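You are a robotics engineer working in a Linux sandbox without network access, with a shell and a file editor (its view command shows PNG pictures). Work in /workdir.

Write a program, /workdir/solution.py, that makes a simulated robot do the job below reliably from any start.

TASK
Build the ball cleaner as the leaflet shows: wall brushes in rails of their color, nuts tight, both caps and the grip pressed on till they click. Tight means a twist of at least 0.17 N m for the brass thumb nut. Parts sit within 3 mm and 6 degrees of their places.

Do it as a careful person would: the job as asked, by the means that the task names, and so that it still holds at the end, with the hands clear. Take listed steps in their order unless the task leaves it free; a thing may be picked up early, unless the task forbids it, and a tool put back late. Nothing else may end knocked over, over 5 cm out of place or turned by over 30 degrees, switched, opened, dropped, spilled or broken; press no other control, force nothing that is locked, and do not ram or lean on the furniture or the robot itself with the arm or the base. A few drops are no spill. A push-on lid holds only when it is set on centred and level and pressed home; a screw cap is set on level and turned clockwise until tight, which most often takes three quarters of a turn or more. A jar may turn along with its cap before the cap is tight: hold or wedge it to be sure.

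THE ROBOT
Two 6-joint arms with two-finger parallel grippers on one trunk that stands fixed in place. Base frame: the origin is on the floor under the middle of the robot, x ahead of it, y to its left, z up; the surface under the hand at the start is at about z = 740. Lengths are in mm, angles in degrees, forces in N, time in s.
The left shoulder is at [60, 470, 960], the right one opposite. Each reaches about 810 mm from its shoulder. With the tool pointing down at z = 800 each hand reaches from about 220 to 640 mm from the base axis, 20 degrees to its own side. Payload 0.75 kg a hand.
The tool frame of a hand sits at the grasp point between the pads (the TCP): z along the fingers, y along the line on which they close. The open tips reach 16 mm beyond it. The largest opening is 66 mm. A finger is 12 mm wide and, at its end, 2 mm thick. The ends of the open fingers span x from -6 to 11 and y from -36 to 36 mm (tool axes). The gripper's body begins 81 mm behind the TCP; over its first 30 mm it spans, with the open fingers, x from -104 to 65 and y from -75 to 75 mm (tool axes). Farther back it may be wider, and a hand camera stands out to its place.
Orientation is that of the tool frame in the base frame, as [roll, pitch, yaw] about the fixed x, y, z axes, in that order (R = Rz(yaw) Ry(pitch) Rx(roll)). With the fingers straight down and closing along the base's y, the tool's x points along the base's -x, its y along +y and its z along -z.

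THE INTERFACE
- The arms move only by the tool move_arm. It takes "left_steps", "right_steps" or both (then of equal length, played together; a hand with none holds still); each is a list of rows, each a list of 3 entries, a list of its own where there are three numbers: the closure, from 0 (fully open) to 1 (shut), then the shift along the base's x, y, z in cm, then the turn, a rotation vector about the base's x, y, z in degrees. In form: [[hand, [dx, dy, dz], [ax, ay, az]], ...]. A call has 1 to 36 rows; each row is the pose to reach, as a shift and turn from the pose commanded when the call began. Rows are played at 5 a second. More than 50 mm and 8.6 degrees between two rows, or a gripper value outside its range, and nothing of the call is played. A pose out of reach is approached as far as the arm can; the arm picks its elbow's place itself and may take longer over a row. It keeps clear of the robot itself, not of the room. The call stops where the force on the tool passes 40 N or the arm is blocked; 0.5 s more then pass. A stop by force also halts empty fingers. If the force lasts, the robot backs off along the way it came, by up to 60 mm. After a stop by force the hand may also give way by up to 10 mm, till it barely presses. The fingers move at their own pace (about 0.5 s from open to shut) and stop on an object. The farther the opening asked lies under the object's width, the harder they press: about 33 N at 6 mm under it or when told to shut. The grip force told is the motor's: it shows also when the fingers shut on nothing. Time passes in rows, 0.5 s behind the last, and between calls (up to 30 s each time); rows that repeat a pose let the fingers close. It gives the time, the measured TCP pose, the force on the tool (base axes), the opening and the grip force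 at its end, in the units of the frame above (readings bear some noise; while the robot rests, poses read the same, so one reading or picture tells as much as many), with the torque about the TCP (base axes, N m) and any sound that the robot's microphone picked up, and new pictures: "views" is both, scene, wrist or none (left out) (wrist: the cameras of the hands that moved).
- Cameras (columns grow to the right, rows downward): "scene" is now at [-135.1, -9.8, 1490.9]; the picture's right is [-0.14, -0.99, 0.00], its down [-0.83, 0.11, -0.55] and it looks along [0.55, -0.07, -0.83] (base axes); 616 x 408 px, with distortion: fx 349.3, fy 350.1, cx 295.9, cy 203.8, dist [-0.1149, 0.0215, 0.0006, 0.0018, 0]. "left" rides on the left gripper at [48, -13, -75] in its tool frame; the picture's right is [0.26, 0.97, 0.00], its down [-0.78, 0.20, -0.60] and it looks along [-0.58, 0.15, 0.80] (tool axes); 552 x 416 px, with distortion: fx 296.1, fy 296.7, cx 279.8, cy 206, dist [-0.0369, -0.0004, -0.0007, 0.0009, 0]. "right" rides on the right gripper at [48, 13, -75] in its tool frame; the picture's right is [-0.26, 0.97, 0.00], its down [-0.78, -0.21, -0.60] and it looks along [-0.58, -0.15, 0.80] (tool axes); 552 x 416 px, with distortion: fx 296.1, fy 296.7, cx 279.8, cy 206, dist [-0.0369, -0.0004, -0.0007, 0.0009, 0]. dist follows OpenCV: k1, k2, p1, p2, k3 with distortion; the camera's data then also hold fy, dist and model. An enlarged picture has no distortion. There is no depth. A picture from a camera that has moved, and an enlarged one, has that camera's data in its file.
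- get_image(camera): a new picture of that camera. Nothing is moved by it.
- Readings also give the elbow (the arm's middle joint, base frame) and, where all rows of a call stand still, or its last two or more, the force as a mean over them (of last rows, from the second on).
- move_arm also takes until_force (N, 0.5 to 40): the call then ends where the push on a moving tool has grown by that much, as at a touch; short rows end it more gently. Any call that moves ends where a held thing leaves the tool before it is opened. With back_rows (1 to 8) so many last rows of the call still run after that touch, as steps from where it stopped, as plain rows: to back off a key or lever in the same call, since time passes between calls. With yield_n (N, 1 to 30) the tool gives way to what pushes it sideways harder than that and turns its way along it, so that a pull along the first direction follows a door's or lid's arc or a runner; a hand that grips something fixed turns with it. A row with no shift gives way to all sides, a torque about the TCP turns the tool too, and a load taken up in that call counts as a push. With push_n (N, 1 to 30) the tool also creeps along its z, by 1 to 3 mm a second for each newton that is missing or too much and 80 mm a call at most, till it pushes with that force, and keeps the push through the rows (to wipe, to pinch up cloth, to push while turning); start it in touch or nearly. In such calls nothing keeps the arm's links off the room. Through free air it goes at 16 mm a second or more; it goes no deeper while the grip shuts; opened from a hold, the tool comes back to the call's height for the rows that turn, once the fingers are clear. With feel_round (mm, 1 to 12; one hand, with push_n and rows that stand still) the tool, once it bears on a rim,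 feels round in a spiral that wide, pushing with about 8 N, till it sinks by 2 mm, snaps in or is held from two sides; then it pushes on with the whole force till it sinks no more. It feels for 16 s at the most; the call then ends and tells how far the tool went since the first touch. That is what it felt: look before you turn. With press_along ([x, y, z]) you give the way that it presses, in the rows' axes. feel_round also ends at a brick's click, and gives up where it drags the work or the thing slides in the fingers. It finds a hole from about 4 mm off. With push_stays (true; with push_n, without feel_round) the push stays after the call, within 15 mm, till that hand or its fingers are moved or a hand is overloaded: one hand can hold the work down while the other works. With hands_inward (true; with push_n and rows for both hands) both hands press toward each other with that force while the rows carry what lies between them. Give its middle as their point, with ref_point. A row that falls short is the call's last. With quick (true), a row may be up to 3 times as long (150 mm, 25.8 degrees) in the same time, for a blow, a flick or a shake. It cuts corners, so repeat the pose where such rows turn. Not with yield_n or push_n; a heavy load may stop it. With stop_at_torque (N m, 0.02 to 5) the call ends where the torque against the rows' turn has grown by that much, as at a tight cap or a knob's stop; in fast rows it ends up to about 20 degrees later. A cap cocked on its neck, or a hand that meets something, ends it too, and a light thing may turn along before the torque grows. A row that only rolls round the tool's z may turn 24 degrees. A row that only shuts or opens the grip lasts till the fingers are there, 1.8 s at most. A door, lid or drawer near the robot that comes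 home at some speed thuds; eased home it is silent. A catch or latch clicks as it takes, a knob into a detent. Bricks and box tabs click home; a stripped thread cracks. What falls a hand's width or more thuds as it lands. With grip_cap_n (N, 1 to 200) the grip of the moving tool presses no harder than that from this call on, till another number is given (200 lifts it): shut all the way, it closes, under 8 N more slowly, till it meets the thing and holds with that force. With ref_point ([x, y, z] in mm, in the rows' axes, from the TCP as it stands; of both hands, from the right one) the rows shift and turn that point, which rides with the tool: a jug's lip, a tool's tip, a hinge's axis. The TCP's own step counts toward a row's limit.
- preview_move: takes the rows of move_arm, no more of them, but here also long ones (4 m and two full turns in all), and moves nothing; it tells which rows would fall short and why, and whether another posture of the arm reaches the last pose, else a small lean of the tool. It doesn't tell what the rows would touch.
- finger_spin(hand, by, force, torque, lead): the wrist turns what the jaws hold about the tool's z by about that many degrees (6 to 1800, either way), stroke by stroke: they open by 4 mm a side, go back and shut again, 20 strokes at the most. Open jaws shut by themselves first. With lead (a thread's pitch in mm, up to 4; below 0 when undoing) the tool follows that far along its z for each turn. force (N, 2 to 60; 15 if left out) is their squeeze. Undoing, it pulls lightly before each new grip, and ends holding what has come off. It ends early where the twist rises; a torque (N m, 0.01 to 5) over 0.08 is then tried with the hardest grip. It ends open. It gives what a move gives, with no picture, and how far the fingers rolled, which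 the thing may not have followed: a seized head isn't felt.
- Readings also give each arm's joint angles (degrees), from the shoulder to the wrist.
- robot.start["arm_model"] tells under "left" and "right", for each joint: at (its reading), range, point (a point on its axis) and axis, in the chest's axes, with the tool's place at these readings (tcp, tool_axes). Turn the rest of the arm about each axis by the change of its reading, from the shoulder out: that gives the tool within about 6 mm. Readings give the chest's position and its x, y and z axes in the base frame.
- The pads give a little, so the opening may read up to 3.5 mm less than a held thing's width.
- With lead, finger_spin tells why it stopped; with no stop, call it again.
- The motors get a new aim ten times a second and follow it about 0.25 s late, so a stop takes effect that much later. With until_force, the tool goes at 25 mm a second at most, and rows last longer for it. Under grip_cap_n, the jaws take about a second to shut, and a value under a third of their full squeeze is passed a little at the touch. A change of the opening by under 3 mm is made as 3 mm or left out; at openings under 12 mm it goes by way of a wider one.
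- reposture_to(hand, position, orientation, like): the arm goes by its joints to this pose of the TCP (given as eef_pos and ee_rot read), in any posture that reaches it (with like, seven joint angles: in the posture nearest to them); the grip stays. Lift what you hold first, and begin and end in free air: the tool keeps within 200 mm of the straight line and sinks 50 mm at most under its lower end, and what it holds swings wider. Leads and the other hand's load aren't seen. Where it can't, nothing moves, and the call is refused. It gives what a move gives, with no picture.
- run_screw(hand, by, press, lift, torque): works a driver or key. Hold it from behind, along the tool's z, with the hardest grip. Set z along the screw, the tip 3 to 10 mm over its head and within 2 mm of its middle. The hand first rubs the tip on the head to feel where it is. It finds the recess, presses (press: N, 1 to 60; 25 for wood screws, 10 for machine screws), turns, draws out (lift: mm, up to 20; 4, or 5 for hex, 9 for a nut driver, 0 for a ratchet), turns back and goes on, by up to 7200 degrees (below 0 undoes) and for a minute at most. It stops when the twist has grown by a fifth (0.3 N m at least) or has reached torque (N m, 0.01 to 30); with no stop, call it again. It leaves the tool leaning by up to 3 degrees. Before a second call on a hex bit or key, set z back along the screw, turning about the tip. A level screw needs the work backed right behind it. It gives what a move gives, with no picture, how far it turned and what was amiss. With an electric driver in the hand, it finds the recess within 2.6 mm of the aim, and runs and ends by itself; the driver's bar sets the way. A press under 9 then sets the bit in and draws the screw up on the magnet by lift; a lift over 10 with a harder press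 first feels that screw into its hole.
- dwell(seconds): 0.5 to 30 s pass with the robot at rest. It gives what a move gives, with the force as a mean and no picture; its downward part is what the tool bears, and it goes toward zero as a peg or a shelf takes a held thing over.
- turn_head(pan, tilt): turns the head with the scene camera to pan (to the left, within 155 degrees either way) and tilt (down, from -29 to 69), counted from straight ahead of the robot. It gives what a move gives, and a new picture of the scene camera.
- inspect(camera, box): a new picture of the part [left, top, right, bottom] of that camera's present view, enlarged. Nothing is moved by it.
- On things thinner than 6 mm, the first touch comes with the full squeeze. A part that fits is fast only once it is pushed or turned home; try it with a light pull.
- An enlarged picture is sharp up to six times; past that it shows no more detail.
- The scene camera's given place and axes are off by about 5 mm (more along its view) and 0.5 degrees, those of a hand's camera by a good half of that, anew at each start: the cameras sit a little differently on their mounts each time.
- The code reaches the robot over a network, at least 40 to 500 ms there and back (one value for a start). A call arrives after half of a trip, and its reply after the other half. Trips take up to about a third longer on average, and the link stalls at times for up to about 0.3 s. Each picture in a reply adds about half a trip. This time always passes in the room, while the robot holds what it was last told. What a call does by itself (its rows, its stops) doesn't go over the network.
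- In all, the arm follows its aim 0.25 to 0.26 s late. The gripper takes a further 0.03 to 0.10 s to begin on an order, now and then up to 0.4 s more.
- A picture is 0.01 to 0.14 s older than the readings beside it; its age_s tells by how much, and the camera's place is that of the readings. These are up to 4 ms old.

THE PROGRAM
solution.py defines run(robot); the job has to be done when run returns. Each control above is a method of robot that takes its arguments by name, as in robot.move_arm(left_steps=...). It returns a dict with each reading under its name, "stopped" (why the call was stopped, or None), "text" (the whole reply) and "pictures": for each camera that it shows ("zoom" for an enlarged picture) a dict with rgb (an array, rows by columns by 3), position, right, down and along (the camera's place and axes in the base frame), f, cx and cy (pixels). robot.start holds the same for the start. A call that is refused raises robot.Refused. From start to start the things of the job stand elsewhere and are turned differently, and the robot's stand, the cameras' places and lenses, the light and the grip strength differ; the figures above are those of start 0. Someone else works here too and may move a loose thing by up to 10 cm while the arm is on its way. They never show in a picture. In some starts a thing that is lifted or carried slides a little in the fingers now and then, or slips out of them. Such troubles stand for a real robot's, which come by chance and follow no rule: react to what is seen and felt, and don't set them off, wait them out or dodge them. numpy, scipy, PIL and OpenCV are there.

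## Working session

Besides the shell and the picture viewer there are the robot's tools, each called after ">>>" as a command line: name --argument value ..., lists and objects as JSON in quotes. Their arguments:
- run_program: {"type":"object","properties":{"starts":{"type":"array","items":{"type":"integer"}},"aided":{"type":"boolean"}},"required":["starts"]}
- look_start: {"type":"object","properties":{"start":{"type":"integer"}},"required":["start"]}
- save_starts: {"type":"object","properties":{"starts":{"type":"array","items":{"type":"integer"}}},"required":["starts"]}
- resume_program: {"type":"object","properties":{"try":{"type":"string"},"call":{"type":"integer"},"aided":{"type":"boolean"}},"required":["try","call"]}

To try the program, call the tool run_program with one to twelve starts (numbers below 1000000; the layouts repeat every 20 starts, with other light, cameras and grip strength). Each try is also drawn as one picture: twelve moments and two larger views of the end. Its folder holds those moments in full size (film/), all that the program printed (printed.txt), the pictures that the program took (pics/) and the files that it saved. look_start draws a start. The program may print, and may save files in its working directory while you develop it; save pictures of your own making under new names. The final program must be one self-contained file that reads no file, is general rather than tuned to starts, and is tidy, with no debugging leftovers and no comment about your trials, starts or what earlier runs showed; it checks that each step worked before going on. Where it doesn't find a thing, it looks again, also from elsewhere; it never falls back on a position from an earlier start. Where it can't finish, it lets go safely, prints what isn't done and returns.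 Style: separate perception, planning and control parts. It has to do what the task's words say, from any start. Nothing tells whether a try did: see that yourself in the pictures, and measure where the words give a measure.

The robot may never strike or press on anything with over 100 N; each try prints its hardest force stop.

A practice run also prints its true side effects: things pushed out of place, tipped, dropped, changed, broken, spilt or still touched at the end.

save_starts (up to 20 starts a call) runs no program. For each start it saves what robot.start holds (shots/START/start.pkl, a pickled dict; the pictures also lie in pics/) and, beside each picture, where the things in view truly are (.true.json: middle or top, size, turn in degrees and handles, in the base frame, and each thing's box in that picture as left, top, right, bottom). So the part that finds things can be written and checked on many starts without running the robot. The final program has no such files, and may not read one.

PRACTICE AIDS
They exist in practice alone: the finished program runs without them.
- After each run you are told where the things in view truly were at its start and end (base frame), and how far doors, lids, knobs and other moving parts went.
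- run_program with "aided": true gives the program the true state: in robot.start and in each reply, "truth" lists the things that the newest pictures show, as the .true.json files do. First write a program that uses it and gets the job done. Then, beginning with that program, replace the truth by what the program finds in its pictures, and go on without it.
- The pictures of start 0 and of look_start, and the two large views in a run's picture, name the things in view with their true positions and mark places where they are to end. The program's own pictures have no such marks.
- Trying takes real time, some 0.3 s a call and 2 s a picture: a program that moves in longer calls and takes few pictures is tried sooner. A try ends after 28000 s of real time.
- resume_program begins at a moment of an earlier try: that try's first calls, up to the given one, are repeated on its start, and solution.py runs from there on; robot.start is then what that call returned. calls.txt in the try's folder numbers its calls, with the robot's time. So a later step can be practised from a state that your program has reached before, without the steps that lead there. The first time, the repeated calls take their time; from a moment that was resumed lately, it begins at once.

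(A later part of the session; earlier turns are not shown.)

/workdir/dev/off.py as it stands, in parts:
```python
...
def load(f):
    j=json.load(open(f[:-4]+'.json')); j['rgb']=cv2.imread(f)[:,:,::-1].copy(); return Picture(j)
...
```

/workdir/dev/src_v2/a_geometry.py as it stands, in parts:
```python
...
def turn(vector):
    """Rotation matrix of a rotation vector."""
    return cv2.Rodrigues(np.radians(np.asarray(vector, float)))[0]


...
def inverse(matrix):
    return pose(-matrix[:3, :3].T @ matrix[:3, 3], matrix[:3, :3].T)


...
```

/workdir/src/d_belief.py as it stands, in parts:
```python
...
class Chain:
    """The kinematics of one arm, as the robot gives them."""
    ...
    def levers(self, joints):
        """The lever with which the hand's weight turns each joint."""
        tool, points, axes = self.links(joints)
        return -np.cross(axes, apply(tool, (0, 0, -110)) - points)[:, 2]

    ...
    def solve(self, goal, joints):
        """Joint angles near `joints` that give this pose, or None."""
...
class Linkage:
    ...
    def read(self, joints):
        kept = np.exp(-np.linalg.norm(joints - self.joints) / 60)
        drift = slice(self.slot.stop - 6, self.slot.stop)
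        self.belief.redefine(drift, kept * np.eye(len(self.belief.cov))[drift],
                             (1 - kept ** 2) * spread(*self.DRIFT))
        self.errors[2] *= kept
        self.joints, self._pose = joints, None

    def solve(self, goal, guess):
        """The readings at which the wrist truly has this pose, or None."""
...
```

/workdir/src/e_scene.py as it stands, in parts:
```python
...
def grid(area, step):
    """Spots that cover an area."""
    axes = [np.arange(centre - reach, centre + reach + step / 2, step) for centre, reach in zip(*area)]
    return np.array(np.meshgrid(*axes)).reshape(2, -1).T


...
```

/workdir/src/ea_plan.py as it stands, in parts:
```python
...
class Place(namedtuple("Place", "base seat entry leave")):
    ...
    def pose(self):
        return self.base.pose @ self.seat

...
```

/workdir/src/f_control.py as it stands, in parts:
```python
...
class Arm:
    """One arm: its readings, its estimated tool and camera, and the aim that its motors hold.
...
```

```bash
cd /workdir; grep -n "PINCH nut" runs/011_start0/say.txt | head; awk '/PINCH nut/{c++} c==2' runs/011_start0/say.txt | cut -c1-420 | head -90
```

```text
143:[90 159.1] ===== PINCH nut right [ 0  0 11] 200 42 at [ 679. -149.  749.]
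168:[108 188.1] ===== PINCH nut right [ 3.  1. 11.] 200 0 at [ 400. -240.  739.]
238:[146 288.7] ===== PINCH nut right [ 3.  1. 11.] 200 0 at [ 273. -120.  814.]
[108 188.1] ===== PINCH nut right [ 3.  1. 11.] 200 0 at [ 400. -240.  739.]
[109 191.6] move r by [ 4.9  3.8 14.3] off [-2.8 -2.7 -2.3] Fz 3.0 w 43.3
[110 191.6]   fit right nut share 0.84 n 65 twist [-1.8  3.2 -1.1 -0.4 -0.1  0.1] 0.1s 
[111 193.8] move r by [  5.2  -0.2 -23.8] off [1.3 0.9 1.3] Fz 1.9 w 43.3
[112 195.0] move r by [-1.4 -0.8 -1.3] off [ 0.9 -0.1 -0.5] Fz -0.6 w 43.3
[113 195.0]   fit right nut share 0.84 n 64 twist [-0.2 -0.2  0.3 -0.7 -0.1 -0. ] 0.1s 
[114 197.0] move r by [ -0.6   0.1 -17.2] off [-1.7 -1.6 -1. ] Fz 2.0 w 43.3
[115 198.2] move r by [1.6 1.7 1. ] off [1.5 1.2 1.1] Fz -3.2 w 43.3
[116 199.5] move r by [-1.5 -1.2 -1.1] off [-0.8  0.2 -0.7] Fz 1.7 w 43.3
[117 201.1] grip right 0 -> 22.0 33.2 [-1.3 -0.8  4.1]
[118 202.8] move r by [ 0. -0. 28.] off [-0.5 -0.3 -0.4] Fz -4.4 w 22.0
[119 202.8]   fit right nut share 0.91 n 40 twist [ 0.8  0.4  0.8  0.5 -1.2 -0.1] 0.1s 
[119 202.8]   in hand [-0.6 -0.2  1.8  0.4 -0.9  0.1]
[120 206.2] move r by [-126.5  118.3   97.4] off [1.7 0.4 1.3] Fz -2.5 w 22.0
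[121 206.2]   fit right tub+ share 0.56 n 181 twist [-0.6 -0.7  0.9 -0.2  0.1 -0.2] 0.1s 
[121 206.2]   fit right nut share 0.83 n 40 twist [ 0.2  0.2  0.4  0.3 -0.2 -0.1] 0.0s 
[122 208.3] move r by [ -2.8  -0.4 -15.6] off [-0.1  0.8 -1. ] Fz 2.1 w 22.0
[123 208.3]   fit right tub+ share 0.61 n 159 twist [-0.1 -0.6  0.   0.1  0.1  0. ] 0.1s 
[123 208.3]   fit right nut share 0.84 n 40 twist [ 0.   0.   0.1  0.   0.  -0. ] 0.0s 
[124 210.2] move r by [ 0.2 -1.4 -3.1] off [-0.8 -0.1 -0.6] Fz 2.0 w 22.0
[125 211.4] move r by [0.8 0.2 0.6] off [-0.7 -1.7 -0.9] Fz -0.4 w 22.0
[126 212.7] move r by [0.7 1.7 0.9] off [-0.5  1.1  0.2] Fz -2.7 w 22.0
[126 212.7]   before lower [-0.4 -1.2 18.2 -0.1  0.1  0.1] aside [0 0]
[127 214.1] move r by [ 0.5 -1.1 -7. ] off [0.9 1.  2.2] Fz 5.8 w 22.0 C
[128 215.6] move r by [-0.9 -1.  -7. ] off [1.3 1.3 6.7] Fz 14.7 w 22.2 C
[128 215.6]   LOWERED nut [-2.  -0.1 13.2 -0.1  0.6  0.1] F [-0.9 -1.  14.7]
[129 217.0] move r by [-1.2 -1.3  7. ] off [0.6 0.3 1.7] Fz -3.8 w 22.0
[130 217.0]   fit right tub+ share 0.61 n 164 twist [-0.2  0.1 -0.2 -0.   0.2  0. ] 0.1s 
[130 217.0]   fit right nut share 0.91 n 40 twist [ 0.3  0.1 -0.   0.5 -1.5 -0. ] 0.0s 
[131 219.1] move r by [-0.7 -0.4 -5.8] off [0.  0.5 0.8] Fz -1.9 w 22.0
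[132 220.3] move r by [-0.  -0.5 -0.8] off [ 1.  -0.6 -0.9] Fz 2.0 w 22.0
[133 221.6] move r by [-1.   0.7  0.9] off [-1.2 -0.7  0.1] Fz -3.6 w 22.0
[133 221.6]   before lower [ 1.5 -0.3 16.3 -0.  -0.4  0.1] aside [0 0]
[134 223.0] move r by [ 1.2  0.7 -7. ] off [-0.2  1.6  3.9] Fz 12.9 w 22.0 C
[135 224.4] move r by [ 0.2 -1.6 -7. ] off [0.9 3.  6.3] Fz 14.9 w 22.0 C
[135 224.4]   LOWERED nut [-2.9 -1.7 12.5 -0.3  0.8  0.1] F [-1.  -0.4 14.9]
[135 224.4] MISHAP the nut does not go in
[136 224.4]   fit right tub+ share 0.62 n 158 twist [ 0.1 -0.1  0.1 -0.   0.   0.1] 0.1s 
[136 224.4]   fit right nut share 0.77 n 40 twist [-0.3 -0.  -0.8  1.1 -1.6  0. ] 0.0s 
[136 224.4]   seen at [-3.  -1.8 11.8  0.8 -0.8  0.1]
[136 224.4]    TRUTH nut [-29.8 -79.9 102.5] 37.0 {'size': [25.0, 25.0, 17.0], 'tilt': 4, 'foot_top_z': [842.0, 861.0]}
[137 278.4]    >> finger_spin the grip shut on nothing || heard: thud | fingers rolled: 150.0 | strokes: 2 | stopped: the grip shut on nothing
[137 278.4]   spun [ 273.6 -124.4  850.7] F [0.5 0.5 4. ] T [-0.14  0.07 -0.05] w 5.3 J7 -32.0 {'stopped': 'the grip shut on nothing', 'time': 278.4, 'heard': 'thud', 'fingers rolled': 150.0, 'strokes': 2}
[138 278.4]    TRUTH nut [ -18.8 -108.3   -0.5] -60.0 {'size': [25.0, 25.0, 17.0], 'tilt': 180, 'foot_top_z': [740.0, 757.0]}
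[139 280.6] grip right 33 -> 33.2 0.0 [-0.8  0.6  1.7]
[140 282.4] move r by [-0. -0. 31.] off [0.8 2.2 4.2] Fz -3.5 w 33.2
[141 282.4]   fit right tub+ share 0.50 n 251 twist [ 0.4 -0.1 -0.3  0.2  0.1 -0.2] 0.1s 
[141 282.4]   fit right nut share 0.44 n 50 twist [ -1.7  -1.4 -21.9  -1.5  -0.3  -0. ] 0.0s REJECTED
[141 282.4] MISHAP the nut is not where it was
[141 282.4]   RELEASED nut [0. 0. 0. 0. 0. 0.]
[141 282.4]    TRUTH nut [ -18.8 -108.3   -0.5] -60.0 {'size': [25.0, 25.0, 17.0], 'tilt': 180, 'foot_top_z': [740.0, 757.0]}
[142 287.4] move r by [  67.8 -418.2   84.7] off [-0.2 -0.   1.9] Fz -0.5 w 33.2
[144 288.7]   fit scene tub+ share 0.63 n 386 twist [-0.6  0.6  2.3 -0.2  0.  -0.1] 0.1s 
[144 288.7]   fit scene nut share 0.55 n 52 twist [ -1.1  -0.5 -17.9  -1.3  -0.5  -0.1] 0.0s 
[145 288.7]   fit scene board+ share 0.75 n 700 twist [ 0.3 -1.2 -0.5 -0.  -0.1 -0.1] 0.2s 
[145 288.7]   fit scene floor brush share 0.73 n 177 twist [-0.4 -0.2  0.4 -0.   0.1  0. ] 0.1s 
[145 288.7]   fit scene rotor share 0.81 n 304 twist [ 1.3 -0.8 -1.6  0.1 -0.1 -0. ] 0.0s 
[145 288.7]   fit scene red wall brush share 0.85 n 116 twist [ 0.5  0.2 -0.6  0.1 -0.  -0.3] 0.0s 
[145 288.7]   fit scene blue wall brush share 0.77 n 117 twist [ 0.8  0.1 -0.6  0.   0.   0.2] 0.0s 
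[145 288.7]   fit scene red wall brush share 0.73 n 117 twist [ 2.1  0.5 -2.1  0.1 -0.  -0.1] 0.0s 
[145 288.7]   fit scene blue wall brush share 0.74 n 116 twist [ 0.8  0.3 -1.   0.1  0.  -0.2] 0.0s 
[145 288.7]   fit scene bushing share 0.94 n 108 twist [ 1.2  0.9 -1.6  0.  -0.   0. ] 0.0s 
[146 288.7]   fit scene board+ share 0.81 n 700 twist [ 0.9  3.8 -0.4 -0.  -0.   0.4] 0.1s 
[146 288.7]   fit scene port cap share 0.92 n 117 twist [ 0.4 -0.1  0.6 -0.  -0.   0. ] 0.0s 
[146 288.7]   fit scene crank share 0.74 n 219 twist [ 1.2 -0.7 -1.5  0.  -0.1  0. ] 0.1s 
[146 288.7]   fit scene grip share 0.82 n 104 twist [-2.8  1.9 -3.6  0.   0.  -0. ] 0.0s 
[146 288.7]   fit scene nut share 0.84 n 71 twist [-1.7  0.4 -1.9  0.   0.  -0. ] 0.0s 
[146 288.7]   fit scene nut share 0.83 n 74 twist [-2.3  0.4 -2.5  0.  -0.   0. ] 0.0s 
[146 288.7]   fit scene shaft cap share 0.87 n 59 twist [-2.5  0.8 -3.  -0.  -0.1 -0. ] 0.0s 
[146 288.7] SURVEY 1s missing [] board [569. 309. 738.] 1; board [ 574. -274.  738.] -179; tub [301. -38. 738.] 2; floor brush [604. 371. 747.] 1; rotor [477. 307. 747.] 61; red wall brush [466. 192. 747.] 2; blue wall brush [677. 194. 747.] 3; red wall brush [607. 194. 747.] 3; blue wall brush [536. 193. 747.] 3; port cap [ 475. -164.  747.] -179; crank [ 470. -241.  747.] 1; grip [ 476. -386.  747.] -179; bushing [
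```

```bash
cd /workdir; grep -E "PINCH|LOWERED|before lower|MISHAP|TRUTH|spun|>>|seen at|RELEASED|grip |HALT|DRAGGED" runs/011_start4/say.txt | cut -c1-260; echo; awk '/PINCH nut/{c++} c==3' runs/011_start0/say.txt | grep -v "fit scene" | cut -c1-200 | head -30
```

```text
[5 5.3]   fit scene grip share 0.80 n 105 twist [-1.7  1.1 -2.3  0.   0.  -0. ] 0.0s 
[5 5.3] SURVEY 16s missing [] board [565. 295. 739.] -1; board [ 573. -273.  739.] -180; tub [490.   7. 739.] -3; lid [ 607. -334.  764.] 0; seal ring [605. 358. 757.] -1; floor brush [601. 357. 748.] -1; rotor [473. 296. 748.] 59; red wall brush [459. 181. 74
[5 5.3] ===== PINCH tub left [-74.   0.  68.] -90 15 at [490.   7. 739.]
[13 36.2] grip left 0 -> 8.7 33.0 [-4.3  5.4  1.8]
[19 46.8] grip left 17 -> 16.8 0.0 [-0.2 -2.2 -1. ]
[21 48.8]   DRAGGED [343.9 -12.2 739.5] 10.0
[21 48.8]    TRUTH tub [336.  -15.4 740. ] 11.0 {'size': [190.0, 194.0, 103.0], 'tilt': 0, 'foot_top_z': [740.0, 843.0]}
[21 48.8] ===== PINCH tub right [ 0  0 44] 90 0 at [344. -12. 740.]
[29 67.3] grip right 0 -> 7.6 33.3 [ 0.2 -2.7  3.1]
[35 77.2] grip right 16 -> 15.7 0.0 [ 1.6  4.2 -1.2]
[37 79.2]   DRAGGED [299.  -40.5 739.4] 4.2
[37 79.2]    TRUTH tub [293.  -40.2 740. ] 5.0 {'size': [190.0, 194.0, 103.0], 'tilt': 0, 'foot_top_z': [740.0, 843.0]}
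[37 79.2] ===== PINCH seal ring left [ 5. 75.  3.] -4 0 at [609. 350. 756.]
[44 92.1] grip left 0 -> 8.1 32.9 [-9.9  2.5  1.2]
[56 107.7]   before lower [ 0.8  0.1 29.  -0.1 -0.1  0.1] aside [0 0]
[57 109.0]   LOWERED seal ring [ 0.7 -1.6 27.  -0.6 -0.2 -0.1] F [-1.6  3.4  5.3]
[63 115.4]   before lower [ 0.   0.1 30.6  0.4  0.  -0. ] aside [0 0]
[68 122.5]   LOWERED seal ring [ 0.  -1.   3.7 -0.4 -0.2 -0.1] F [ 0.7 -1.1  2.6]
[69 124.1] grip left 17 -> 16.8 0.0 [0.7 0.2 1.8]
[71 125.7]   RELEASED seal ring [-0.8 -0.4  0.4  0.7  1.2 -0.4]
[71 125.7]    TRUTH seal ring [ 1.2 -0.8 77.5] 0.0 {'size': [188.0, 178.0, 5.0], 'tilt': 0, 'foot_top_z': [818.0, 823.0]}
[71 125.7] ===== PINCH lid right [-46   0  13] 30 0 at [ 608. -347.  763.]
[77 137.1] grip right 0 -> 50.4 33.0 [0.6 1.2 4.4]
[90 153.2]   before lower [-0.5  0.5 22.9  0.   0.   0.1] aside [0 0]
[91 154.6]   LOWERED lid [-0.1  1.  20.   0.1 -0.1  0.1] F [-1.2 -1.6  6.1]
[98 162.1]   before lower [-0.2  0.9 22.4 -0.  -0.  -0.2] aside [0 0]
[99 163.5]   LOWERED lid [-0.3  1.3 20.   0.3  0.1 -0.2] F [-0.3  1.   7.4]
[105 169.8]   before lower [ 0.3 -0.1 23.2 -0.1 -0.1 -0.1] aside [0 0]
[106 171.2]   LOWERED lid [ 0.1  1.9 20.3  0.2  0.  -0.1] F [-1.1 -0.6  6.2]
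[113 178.7]   before lower [ 1.7  1.2 23.1  0.2 -0.1  0.2] aside [0.8 0. ]
[114 180.1]   LOWERED lid [ 2.1  2.1 20.7  0.5 -0.4 -0.1] F [0.7 1.5 6.2]
[120 186.4]   before lower [-0.9  0.7 23.5 -0.1 -0.   0. ] aside [-0.7  0.6]
[122 189.2]   LOWERED lid [ 0.6  2.6 20.4  0.2 -0.3  0.1] F [ 0.3  2.3 12.2]
[128 195.4]   before lower [-0.2 -0.7 23.   0.2  0.2 -0.2] aside [ 0.1 -1. ]
[129 196.8]   LOWERED lid [ 2.3 -0.2 20.4  0.2 -0.4  0.1] F [ 0.1 -0.6  8.8]
[136 204.4]   before lower [ 0.8  2.8 23.   0.3 -0.2  0. ] aside [0.7 0.9]
[137 205.8]   LOWERED lid [ 1.1  2.1 20.9  0.5 -0.4  0.1] F [1.3 3.8 6.7]
[144 213.3]   before lower [-0.3  0.1 24.4  0.1 -0.1 -0.1] aside [-1.2 -0.2]
[146 216.1]   LOWERED lid [-0.5  1.  20.6  0.3 -0.3  0.1] F [-3.2 -6.   9.4]
[153 223.7]   before lower [ 1.8 -0.7 23.  -0.2 -0.1  0.3] aside [ 1.1 -0.7]
[154 225.1]   LOWERED lid [ 1.8 -0.3 21.3  0.3 -0.2 -0.2] F [ 1.   4.3 10.8]
[161 232.7]   before lower [-0.1  2.7 24.1  0.2  0.1 -0.2] aside [-0.4  1.4]
[163 235.5]   LOWERED lid [ 0.5  3.3 20.8  0.3 -0.3  0.1] F [1.2 3.  8.2]
[163 235.5] MISHAP the lid does not go in
[168 241.6]   fit scene grip share 0.82 n 105 twist [-2.4  1.8 -2.9  0.   0.   0. ] 0.0s 
[168 241.6] SURVEY 4s missing [] board [571. 280. 739.] -1; board [ 572. -288.  739.] 180; tub [298. -45. 740.] 4; lid [ 382. -564.  958.] -31; floor brush [609. 341. 748.] -1; rotor [480. 282. 748.] 59; red wall brush [464. 167. 747.] -1; blue wall brush [535
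[178 260.6]   before lower [-0.4  0.4 22.9  0.1  0.1 -0.2] aside [0 0]
[180 263.4]   LOWERED lid [-1.1  1.1 19.7  0.2  0.   0. ] F [-4.3 -3.2 10.7]
[187 270.9]   before lower [-1.4  0.6 21.6  0.1  0.3  0.4] aside [0 0]
[188 272.3]   LOWERED lid [ 1.5  2.  21.   0.5 -0.4 -0.2] F [0.4 0.7 8.2]
[194 278.6]   before lower [ 1.2  1.3 23.6  0.3 -0.3 -0.2] aside [0 0]
[195 280.0]   LOWERED lid [ 1.2  1.3 21.1  0.5 -0.2  0.2] F [1.2 2.4 6. ]
[202 287.5]   before lower [ 2.3  0.4 25.   0.1 -0.3  0.2] aside [0.8 0. ]
[204 290.3]   LOWERED lid [ 1.8  1.8 21.4  0.4 -0.2  0.1] F [-0.5 -1.7  7.8]
[211 297.8]   before lower [ 0.4  1.9 24.   0.4 -0.1 -0.3] aside [-0.7  0.6]
[212 299.2]   LOWERED lid [-0.2  1.1 21.1  0.3 -0.4  0.1] F [3.2 5.4 6.6]
[219 306.9]   before lower [ 0.8 -0.2 24.5  0.1 -0.1  0.1] aside [ 0.1 -1. ]
[221 309.7]   LOWERED lid [ 1.3  0.2 20.4  0.4 -0.3 -0. ] F [ 1.7  0.9 12.1]
[228 317.2]   before lower [ 1.6  1.8 22.9  0.2 -0.2 -0.1] aside [0.7 0.9]
[229 318.6]   LOWERED lid [ 1.1  2.  20.6  0.2 -0.1  0.1] F [-2.6 -3.   5.6]
[235 324.8]   before lower [-0.6  1.5 23.9  0.3 -0.2 -0.1] aside [-1.2 -0.2]
[239 330.4]   LOWERED lid [-1.5  0.6  0.4 -0.   0.1  0.2] F [-0.5  0.   4.5]
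[240 331.8] grip right 57 -> 57.4 0.0 [-0.4 -1.   3.7]
[242 333.4]   RELEASED lid [-0.4 -0.1  0.1  0.2 -0.4  0. ]
[242 333.4]    TRUTH lid [ 0.1  0.3 82.5] 0.0 {'size': [188.0, 178.0, 17.0], 'tilt': 0, 'foot_top_z': [823.0, 840.0]}
[242 333.4] ===== PINCH nut right [ 0  0 11] 200 34 at [ 679. -164.  749.]
[252 349.7] grip right 0 -> 22.4 32.8 [5.  3.7 0.8]
[258 359.4]   before lower [ 0.2  0.5  6.8 -0.   0.1 -0.2] aside [0 0]
[260 362.2]   LOWERED nut [ 0.2 -1.3 -1.  -0.1 -0.  -0.1] F [-6.4 -4.6  5.9]
[261 363.8] grip right 33 -> 33.3 0.0 [-2.4 -2.7  2.7]
[263 365.6]   RELEASED nut [ 0.  -0.1 -0.   0.2 -1.5  0. ]
[263 365.6] ===== PINCH nut right [ 3. -1. 11.] 160 0 at [460. -60. 738.]
[272 379.2] grip right 0 -> 22.4 33.2 [-6.8 -6.9  3.1]
[281 391.0]   before lower [ 0.6 -0.6 17.8  0.1 -0.3 -0. ] aside [0 0]
[283 393.8]   LOWERED nut [-2.3  1.3 12.7  0.2  0.3  0. ] F [-0.3 -2.4 12.1]
[289 400.6]   before lower [ 2.1 -0.8 16.  -0.1 -0.4  0.1] aside [0 0]
[291 403.4]   LOWERED nut [-1.4  0.6 12.7  0.5  0.5 -0.3] F [-1.4 -3.5 15. ]
[291 403.4] MISHAP the nut does not go in
[292 403.4]   seen at [-1.1  0.7 12.7  0.3 -0.5 -0.3]
[292 403.4]    TRUTH nut [-29.1 -80.6 103.5] 81.0 {'size': [25.0, 25.0, 17.0], 'tilt': 1, 'foot_top_z': [843.0, 860.0]}
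[293 426.3]    >> finger_spin the grip shut on nothing || heard: thud | fingers rolled: 160.0 | strokes: 2 | stopped: the grip shut on nothing
[293 426.3]   spun [ 279.  -136.4  862. ] F [-1.7 -2.   0.4] T [ 0.06 -0.04  0.  ] w 0.6 J7 172.0 {'stopped': 'the grip shut on nothing', 'time': 426.3, 'heard': 'thud', 'fingers rolled': 160.0, 'strokes': 2}
[295 428.4] grip right 33 -> 32.8 0.1 [-1.5 -3.   1.9]
[297 430.1]   RELEASED nut [  0.8  -1.  -22.1   1.9  -2.7   0. ]
[297 430.1] ===== PINCH nut right [-1. -3. 11.] 80 0 at [ 272. -129.  807.]
[301 437.3] MISHAP the nut is not where it was
[307 444.2]   fit scene grip share 0.81 n 104 twist [-2.7  1.9 -3.3 -0.  -0.   0. ] 0.0s 
[307 444.2] SURVEY 1s missing [] board [572. 280. 739.] -1; board [ 569. -289.  739.] 179; tub [298. -44. 740.] 4; floor brush [609. 341. 749.] -1; rotor [480. 282. 748.] 59; red wall brush [465. 167. 747.] -1; blue wall brush [535. 165. 748.] 0; red wall brus
[307 444.2] ===== PINCH nut right [-1. -3. 11.] 80 0 at [ 274. -128.  811.]
[310 451.9] MISHAP the nut is not where it was
[310 451.9] HALT the nut is not where it was
[313 457.5]    TRUTH tub [293.  -40.2 740. ] 5.0 {'size': [190.0, 194.0, 103.0], 'tilt': 0, 'foot_top_z': [740.0, 843.0]}
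[313 457.5]    TRUTH seal ring [ 1.2 -0.8 77.5] 0.0 {'size': [188.0, 178.0, 5.0], 'tilt': 0, 'foot_top_z': [818.0, 823.0]}
[313 457.5]    TRUTH lid [ 0.1  0.3 82.5] 0.0 {'size': [188.0, 178.0, 17.0], 'tilt': 0, 'foot_top_z': [823.0, 840.0]}

[146 288.7] ===== PINCH nut right [ 3.  1. 11.] 200 0 at [ 273. -120.  814.]
[147 295.8] move r by [-70.  419.9 -94.2] off [-0.3 -0.6 -3.8] Fz 1.1 w 43.3
[148 295.8]   fit right tub+ share 0.59 n 206 twist [-0.  -1.5 -0.  -0.2  0.3 -0.1] 0.1s 
[148 295.8]   fit right nut share 0.56 n 50 twist [-1.9  2.  -9.2  0.2  0.5 -0.1] 0.0s 
[149 298.2] move r by [  2.5  -1.3 -27.6] off [1.7 0.9 1.1] Fz 2.6 w 43.3
[150 299.4] move r by [-1.6 -0.8 -1. ] off [-0.4  0.2  1.4] Fz -1.6 w 43.3
[151 299.4]   fit right tub+ share 0.51 n 190 twist [-0.3 -0.3  0.4 -0.  -0.  -0.2] 0.1s 
[151 299.4]   fit right nut share 0.63 n 30 twist [ 0.3 -0.8  0.1 -0.5  0.3 -0.1] 0.0s 
[152 301.8] move r by [ -0.4  -0.2 -18.9] off [ 0.3 -0.5 -1. ] Fz 3.0 w 43.3
[153 303.4] grip right 0 -> 23.4 32.9 [-0.4 -0.5  4.1]
[154 305.0] move r by [-0.  0. 28.] off [-0.3  0.4 -1.1] Fz -5.1 w 22.2
[155 305.0]   fit right nut share 0.51 n 41 twist [-3.3 -0.9 -1.7 -0.7  3.7 -0. ] 0.1s 
[155 305.0]   in hand [-4.  -1.1  0.  -0.9  4.1 -1.6]
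[156 307.3] move r by [ 0.2 -0.4 30. ] off [ 0.7  2.8 -1.5] Fz -6.3 w 22.0
[157 307.3]   fit right tub+ share 0.52 n 192 twist [-2.4 -4.6 -2.1 -0.2  0.3 -0.7] 0.1s 
[157 307.3]   fit right nut share 0.51 n 42 twist [-2.2 -0.6 -0.3 -0.7  3.1 -0.1] 0.0s 
[158 309.4] move r by [ -3.4  -6.9 -15.1] off [2.  4.2 4.2] Fz -2.6 w 22.0
[159 310.6] move r by [-2.  -4.1 -4.1] off [-0.3 -0.1 -0.2] Fz -0.8 w 22.0
[160 310.6]   fit right tub+ share 0.53 n 136 twist [-1.6 -3.4 -1.1 -0.1  0.2 -0.2] 0.1s 
[160 310.6]   fit right nut share 0.65 n 45 twist [-1.7 -0.9 -2.8 -2.4  4.6  0.2] 0.0s 
[161 312.7] move r by [-0.6 -2.  -1.5] off [-0.4  0.1  0.3] Fz -2.8 w 22.0
[162 314.0] move r by [ 0.7  0.2 -0.1] off [-0.7 -0.2 -0.5] Fz -0.8 w 22.0
[163 315.2] move r by [0.7 0.3 0.5] off [-0.7 -0.4 -0.5] Fz -5.3 w 22.0
[163 315.2]   before lower [ 0.9 -0.2 17.5 -0.  -0.3 -0.1] aside [0 0]
[164 316.7] move r by [ 0.6  0.4 -7. ] off [-0.9 -1.5  0.9] Fz 1.2 w 22.0 C
[165 318.1] move r by [ 0.9  1.5 -7. ] off [-1.7 -2.5  0.3] Fz 1.3 w 22.0 C
[166 319.6] move r by [ 1.7  2.5 -4.6] off [-1.6 -2.4  0.8] Fz 1.6 w 22.0 C
[166 319.6]   LOWERED nut [ 3.2  0.8  0.7  0.2 -0.8  0.1] F [-0.3  3.3  1.6]
[167 319.6]   fit right tub+ share 0.55 n 76 twist [-0.3 -4.   3.6  0.9 -0.8 -1.2] 0.1s 
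[167 319.6]   fit right nut share 0.66 n 43 twist [-3.7 -0.9  0.2 -3.6 13.  -3.8] 0.0s 
```

```bash
cd /workdir; cat > dev/k5.py <<'E'
exec(open('dev/off.py').read())
def extract(path):
    D=pickle.load(open(path,'rb')); st=D['start']; out=[]
    chest=pose(st['chest position'],np.transpose(st['chest axes']))
    for side in ('left','right'):
        ch=Chain(st['arm_model'][side],chest)
        def rd(r):
            T=pose(r[side+'_eef_pos'],Rotation.from_euler('xyz',r[side+'_ee_rot'],True).as_matrix()); j0=np.array(r[side+'_joint angles'])[Chain.JOINTS]; j=ch.solve(T,j0); return T,(j0 if j is None else j),j0
        T,q,_=rd(st); cmd=T.copy(); aim=q.copy(); seg=0; mount=None
        for e in D['log']:
            r=e['reply']
            if e['name']=='get_image' and e['args']['camera']==side:
                p=r['pictures'][side]; C=pose(p['position'],np.column_stack([p['right'],p['down'],p['along']]))
                out.append(dict(kind='pic',side=side,n=e['n'],rel=(inverse(T)@C)[:3,3],age=p.get('age_s'))); continue
            if side+'_eef_pos' not in r: continue
            q0=q; T,q,j0=rd(r); rows=e['args'].get(side+'_steps'); aims=[aim]
            if rows:
                for h,s,a in rows:
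                    c=pose(cmd[:3,3]+10*np.array(s),turn(a)@cmd[:3,:3]); j=ch.solve(c,aims[-1]); aims.append(j if j is not None else aims[-1])
                cmd=c; aim=aims[-1]
            if r['stopped'] or 'out of reach' in r['text'] or e['name']=='finger_spin': seg+=1; cmd=T.copy(); aim=q.copy()
            out.append(dict(kind='move' if rows else 'idle',side=side,n=e['n'],seg=seg,aims=np.array(aims),q0=q0,q=q,j0=j0,F=np.array(r[side+'_force']),Tq=np.array(r[side+'_torque']),lev=ch.levers(q),w=r[side+'_grip_width'],run=path,T=T,t=r['time']))
    return out
A=[]
for p in sorted(glob.glob('runs/011_start*/log.pkl')): A+=extract(p)
pickle.dump(A,open('/tmp/A.pkl','wb'))
for side in ('left','right'):
    P=np.array([a['rel'] for a in A if a['kind']=='pic' and a['side']==side]); print(side,'camera rel. to last reading: sd',P.std(0),'max',np.abs(P-np.median(P,0)).max(0),len(P))
    I=np.array([a['q']-a['q0'] for a in A if a['kind']=='idle' and a['side']==side]); print(' idle change sd',I.std(0),'95%',np.percentile(np.abs(I),95,axis=0))
    M=np.array([a['q']-a['j0'] for a in A if a['kind']=='move' and a['side']==side]); print(' ik - read',M.mean(0),M.std(0))
E
python3 dev/k5.py
```

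```text
left camera rel. to last reading: sd [0.68 0.69 0.35] max [1.68 1.89 1.97] 122
 idle change sd [0.02 0.03 0.04 0.02 0.03 0.04] 95% [0.05 0.06 0.07 0.02 0.07 0.09]
 ik - read [ 0.01 -0.04  0.06  0.   -0.03  0.  ] [0.03 0.06 0.09 0.05 0.07 0.05]
right camera rel. to last reading: sd [0.63 0.55 0.32] max [1.56 1.29 1.18] 139
 idle change sd [0.07 0.08 0.07 0.04 0.05 8.32] 95% [0.06 0.07 0.07 0.03 0.08 0.1 ]
 ik - read [ 0.01 -0.02  0.03  0.   -0.01  0.02] [0.04 0.05 0.07 0.05 0.07 0.06]
```

```bash
cd /workdir; cat > dev/k6.py <<'E'
exec(open('dev/off.py').read())
A=pickle.load(open('/tmp/A.pkl','rb'))
for run in sorted({a['run'] for a in A if 'run' in a})[3:5]:
  for side in ('left','right'):
    idx=[i for i,a in enumerate(A) if a.get('run')==run and a['side']==side]; B=A[idx[0]:idx[-1]+1]
    P=[(B[i-1],a) for i,a in enumerate(B) if a['kind']=='pic' and B[i-1]['kind']=='move']
    med=np.median([a['rel'] for _,a in P],0); print(run,side,med)
    for m,a in P[:14]: print('  ',a['n'],(m['T'][:3,:3]@(a['rel']-med)).round(1),'age',a['age'],'moved',(m['q']-m['q0']).round(1))
E
python3 dev/k6.py
```

```text
runs/011_start3/log.pkl left [ 48.28 -12.08 -74.24]
   7 [-0.1  0.9 -0.7] age 0.047 moved [ 63.2  49.9 -50.2  11.4 -10.1 -33.6]
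   11 [-0.9  1.5  0.1] age 0.036 moved [-0.  -0.   0.2  0.3  0.5 -0.7]
   22 [0.1 0.8 0.1] age 0.031 moved [ 0.  -4.4 -2.2 -0.4  6.2  0.5]
   40 [ 0.6  0.2 -0.2] age 0.028 moved [ 24.2  59.3 -59.4   0.4   1.    4.9]
   44 [ 0.5 -0.1  0. ] age 0.03 moved [-0.  -0.1 -0.6 -0.2  0.3  0.3]
   50 [0.8 0.2 0.2] age 0.034 moved [ 0.  -2.1 -0.6 -0.1  3.2  0.2]
   52 [-0.5  0.5 -0.5] age 0.042 moved [ 54.8   0.1 -10.2   0.8   8.9  -0.4]
   55 [-0.4  0.2 -0. ] age 0.023 moved [ 0.1  0.7 -1.2  0.3  1.6 -0. ]
   61 [ 0.1  0.4 -0. ] age 0.04 moved [ 0.  -0.4 -0.5 -0.   1.3  0.1]
   71 [-0.3  0.3 -0.1] age 0.028 moved [ 0.  -0.3 -0.3 -0.   0.8 -0.1]
   81 [0.1 0.6 0.1] age 0.049 moved [ 0.  -2.2 -0.8 -0.   3.4  0.1]
   83 [-0.2 -0.  -1.1] age 0.029 moved [-43.2 -29.5  41.5  -1.1 -13.4  12.3]
   87 [ 0.3  0.  -0.3] age 0.021 moved [-0.1  0.1 -0.4  0.4  0.2  0. ]
   92 [ 0.5 -0.1  0.2] age 0.018 moved [-0.  -2.7 -1.3 -0.   4.2 -0. ]
runs/011_start3/log.pkl right [ 48.58  13.24 -74.3 ]
   25 [-0.2  0.3 -0.3] age 0.04 moved [ 73.8  56.2 -58.4  -0.4   2.8 -28.5]
   28 [-0.4  0.3  0.1] age 0.019 moved [ 0.4  0.  -0.1 -0.4 -0.2  0.1]
   38 [-0.7  0.7  0.1] age 0.029 moved [-0.  -4.2 -1.2  0.1  5.7 -0.1]
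   139 [-0.1  0.2  0.2] age 0.018 moved [ 28.5  54.  -48.4  -0.5  -4.9  -1.8]
   142 [-0.5 -0.6 -0.3] age 0.033 moved [-0.1 -0.   1.1  0.1 -1.4 -0.7]
   148 [-0.4 -0.3 -0. ] age 0.044 moved [-0.  -2.4 -0.5 -0.   3.6 -0.1]
   151 [-0.1  0.1 -0. ] age 0.015 moved [ 51.6 -16.4  12.4  -0.3   2.7  46.4]
   154 [-0.4 -0.4  0.1] age 0.022 moved [-0.   2.8 -0.7  0.3 -0.4 -0.1]
   162 [-0.6  0.2 -0.1] age 0.021 moved [ 0.2  0.1 -0.7  0.2  0.6  0.2]
   169 [-0.5  0.1  0.4] age 0.046 moved [-0.  -0.4 -0.7  0.   1.7  0.2]
   181 [-0.3  0.4  1. ] age 0.025 moved [ 0.  -3.  -1.4  0.2  4.2 -0.1]
   242 [-1.2 -0.2  0.1] age 0.043 moved [ 5.2  6.5 -3.3  0.2 -3.3 17.2]
   245 [-1.2 -0.2 -0.1] age 0.032 moved [-0.  -0.1  0.5  0.1 -0.5 -0.1]
   249 [-1.2 -0.2  0. ] age 0.021 moved [-0.  -3.6 -0.   0.2  3.2 -0.2]
runs/011_start4/log.pkl left [ 47.38 -13.19 -74.19]
   7 [ 1.9  0.4 -0.6] age 0.026 moved [ 62.8  54.8 -59.9  11.9  -4.5 -33.9]
   11 [ 1.7  0.2 -0.2] age 0.031 moved [ 0.1 -0.5 -0.1 -0.   0.1  0.2]
   21 [ 1.4  0.7 -0.1] age 0.04 moved [-0.  -3.7 -2.2 -0.2  6.5  0.4]
   39 [ 0.4 -0.1  0.1] age 0.041 moved [ 18.6  64.6 -65.9   0.7   2.8  12.8]
   42 [0.3 0.2 0. ] age 0.046 moved [ 0.   0.3 -0.7  0.2  0.8  0.6]
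   46 [ 0.2 -0.1  0.2] age 0.036 moved [-0.  -2.1 -0.8 -0.1  3.4 -0.1]
   49 [-0.1  0.1 -0.9] age 0.038 moved [ 56.  -21.   22.6  -1.3  -3.8  64.8]
   52 [ 0.5 -0.3  0. ] age 0.033 moved [-0.3  1.3  1.3  1.8 -3.5  1. ]
   59 [-0.2 -0.1  0. ] age 0.029 moved [-0.  -0.4 -0.8 -0.1  1.9 -0.1]
   71 [ 0.2 -0.2 -0.2] age 0.029 moved [ 0.  -2.1 -1.5 -0.1  3.7 -0. ]
runs/011_start4/log.pkl right [ 47.7   13.56 -74.17]
   24 [ 1.   0.6 -0. ] age 0.041 moved [ 73.5  55.8 -57.7  -0.2   2.6 -27.2]
   27 [0.7 0.5 0.1] age 0.037 moved [ 0.4 -0.3 -0.1 -0.1 -0.1 -0.3]
   37 [0.7 0.7 0.1] age 0.018 moved [-0.  -4.2 -1.4 -0.   6.1 -0. ]
   73 [-0.1  0.1 -0.2] age 0.026 moved [ 27.7  52.8 -46.8  -0.3  -5.1  -2.6]
   75 [-0.  -0.2 -0.2] age 0.02 moved [-0.6  2.   0.9  0.4 -3.8 -0.3]
   79 [0.  0.2 0.4] age 0.016 moved [-0.  -2.  -0.8  0.1  3.9  0.1]
   82 [-0.4 -0.2 -0. ] age 0.041 moved [ 51.4 -15.9  11.8  -0.5   3.1  46.7]
   86 [-0.1 -0.1 -0.1] age 0.025 moved [-0.2  0.2 -0.3 -0.4  0.7 -0.4]
   94 [-0.  -0.1  0.1] age 0.02 moved [ 0.  -0.6 -0.  -0.  -0.2  0. ]
   101 [-0.2  0.2  0.1] age 0.046 moved [ 0.  -0.6 -0.1 -0.2  1.1 -0.1]
   109 [-0.2  0.   0. ] age 0.028 moved [-0.  -0.2  0.3  0.2 -0.5  0.2]
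   117 [-0.3 -0.  -0.2] age 0.042 moved [-0.1 -0.  -0.1 -0.  -0.3  0.1]
   124 [ 0.2  0.1 -0. ] age 0.034 moved [-0.1 -0.5 -0.4  0.1  1.5 -0.1]
   132 [-0.2  0.   0.1] age 0.039 moved [-0.  -0.3  0.   0.4 -0.3 -0.4]
```

```bash
cd /workdir; cat > dev/k7.py <<'E'
exec(open('dev/off.py').read())
import matplotlib; matplotlib.use('Agg'); import matplotlib.pyplot as plt
A=[a for a in pickle.load(open('/tmp/A.pkl','rb')) if a['kind']=='move']
fig,ax=plt.subplots(2,3,figsize=(16,9))
for j in range(6):
    for p,a in zip(A,A[1:]):
        if p['run']!=a['run'] or p['side']!=a['side'] or p['seg']!=a['seg'] or max(np.abs(a['F']).max(),np.abs(p['F']).max())>5.3: continue
        dq=a['q']-a['q0']; da=a['aims'][-1]-a['aims'][0]
        if np.abs(dq).max()>6: continue
        dp=p['q']-p['q0']
        if abs(dp[j])<0.2: continue
        s=np.sign(dp[j]); ax.flat[j].plot(s*da[j],s*dq[j],'.',color='C%d'%int(a['run'][14]),ms=5)
    ax.flat[j].plot([-3,3],[-3,3],'k',lw=.5); ax.flat[j].plot([-3,-2*Arm.BAND[j],0],[-3+2*Arm.BAND[j],0,0],'r',lw=.5); ax.flat[j].set_title('J%d'%(Chain.JOINTS[j]+1)); ax.flat[j].grid()
    L=[1.2,3,2,1.5,2,1.5][j]; ax.flat[j].set_xlim(-L,L*.7); ax.flat[j].set_ylim(-L*.7,L*.7)
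plt.tight_layout(); plt.savefig('/tmp/k7.png',dpi=80)
E
python3 dev/k7.py
```

```text
Traceback (most recent call last):
  File "/workdir/dev/k7.py", line 2, in <module>
    import matplotlib; matplotlib.use('Agg'); import matplotlib.pyplot as plt
    ^^^^^^^^^^^^^^^^^
ModuleNotFoundError: No module named 'matplotlib'
```

```bash
cd /workdir; cat > dev/plot.py <<'E'
COL=[(200,80,0),(0,120,255),(0,160,0),(0,0,220),(160,0,160),(120,120,0),(90,90,90),(0,200,200)]
class Ax:
    def __init__(s,xl,yl,title='',w=420,h=340):
        s.im=np.full((h,w,3),255,np.uint8); s.xl,s.yl,s.w,s.h=xl,yl,w,h
        for k,l in ((0,xl),(1,yl)):
            st=10**np.floor(np.log10((l[1]-l[0])/2.5)); st*=(5 if (l[1]-l[0])/st>18 else 2 if (l[1]-l[0])/st>9 else 1)
            for v in np.arange(np.ceil(l[0]/st),np.floor(l[1]/st)+1)*st:
                s.line(([v,v],yl) if k==0 else (xl,[v,v]),(170,)*3 if abs(v)<1e-9 else (225,)*3)
                cv2.putText(s.im,'%g'%round(v,3),(int(s.px(v,0)[0]),h-3) if k==0 else (2,int(s.px(0,v)[1])),0,.35,(0,0,0))
        cv2.putText(s.im,title,(35,14),0,.5,(0,0,0)); cv2.rectangle(s.im,(0,0),(w-1,h-1),(0,0,0))
    def px(s,x,y): return (x-s.xl[0])/(s.xl[1]-s.xl[0])*s.w, s.h-(y-s.yl[0])/(s.yl[1]-s.yl[0])*s.h
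    def line(s,xy,c): cv2.polylines(s.im,[np.clip(np.array([s.px(x,y) for x,y in zip(*xy)]),-9999,9999).astype(np.int32)],False,c,1,cv2.LINE_AA)
    def dot(s,x,y,c,r=2): cv2.circle(s.im,tuple(int(np.clip(v,-9999,9999)) for v in s.px(x,y)),r,COL[c%8] if isinstance(c,int) else c,-1,cv2.LINE_AA)
def sheet(axs,n,path): cv2.imwrite(path,np.vstack([np.hstack([a.im for a in axs[i:i+n]]) for i in range(0,len(axs),n)]))
E
cat > dev/k7.py <<'E'
exec(open('dev/off.py').read()); exec(open('dev/plot.py').read())
A=[a for a in pickle.load(open('/tmp/A.pkl','rb')) if a['kind']=='move']
axs=[]
for j in range(6):
    L=[1.2,3,2,1.5,2,1.5][j]; ax=Ax((-L,L*.7),(-L*.6,L*.7),'J%d'%(Chain.JOINTS[j]+1)); axs.append(ax)
    ax.line(([-3,3],[-3,3]),(0,0,0)); ax.line(([-3,-2*Arm.BAND[j],0],[-3+2*Arm.BAND[j],0,0]),(0,0,255))
    for p,a in zip(A,A[1:]):
        if p['run']!=a['run'] or p['side']!=a['side'] or p['seg']!=a['seg'] or max(np.abs(a['F']).max(),np.abs(p['F']).max())>5.3: continue
        dq=a['q']-a['q0']; da=a['aims'][-1]-a['aims'][0]
        if np.abs(dq).max()>6: continue
        dp=p['q']-p['q0']
        if abs(dp[j])<0.2: continue
        s=np.sign(dp[j]); ax.dot(s*da[j],s*dq[j],int(a['run'][14]))
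sheet(axs,3,'/tmp/k7.png')
E
python3 dev/k7.py
```

```text
(no output)
```

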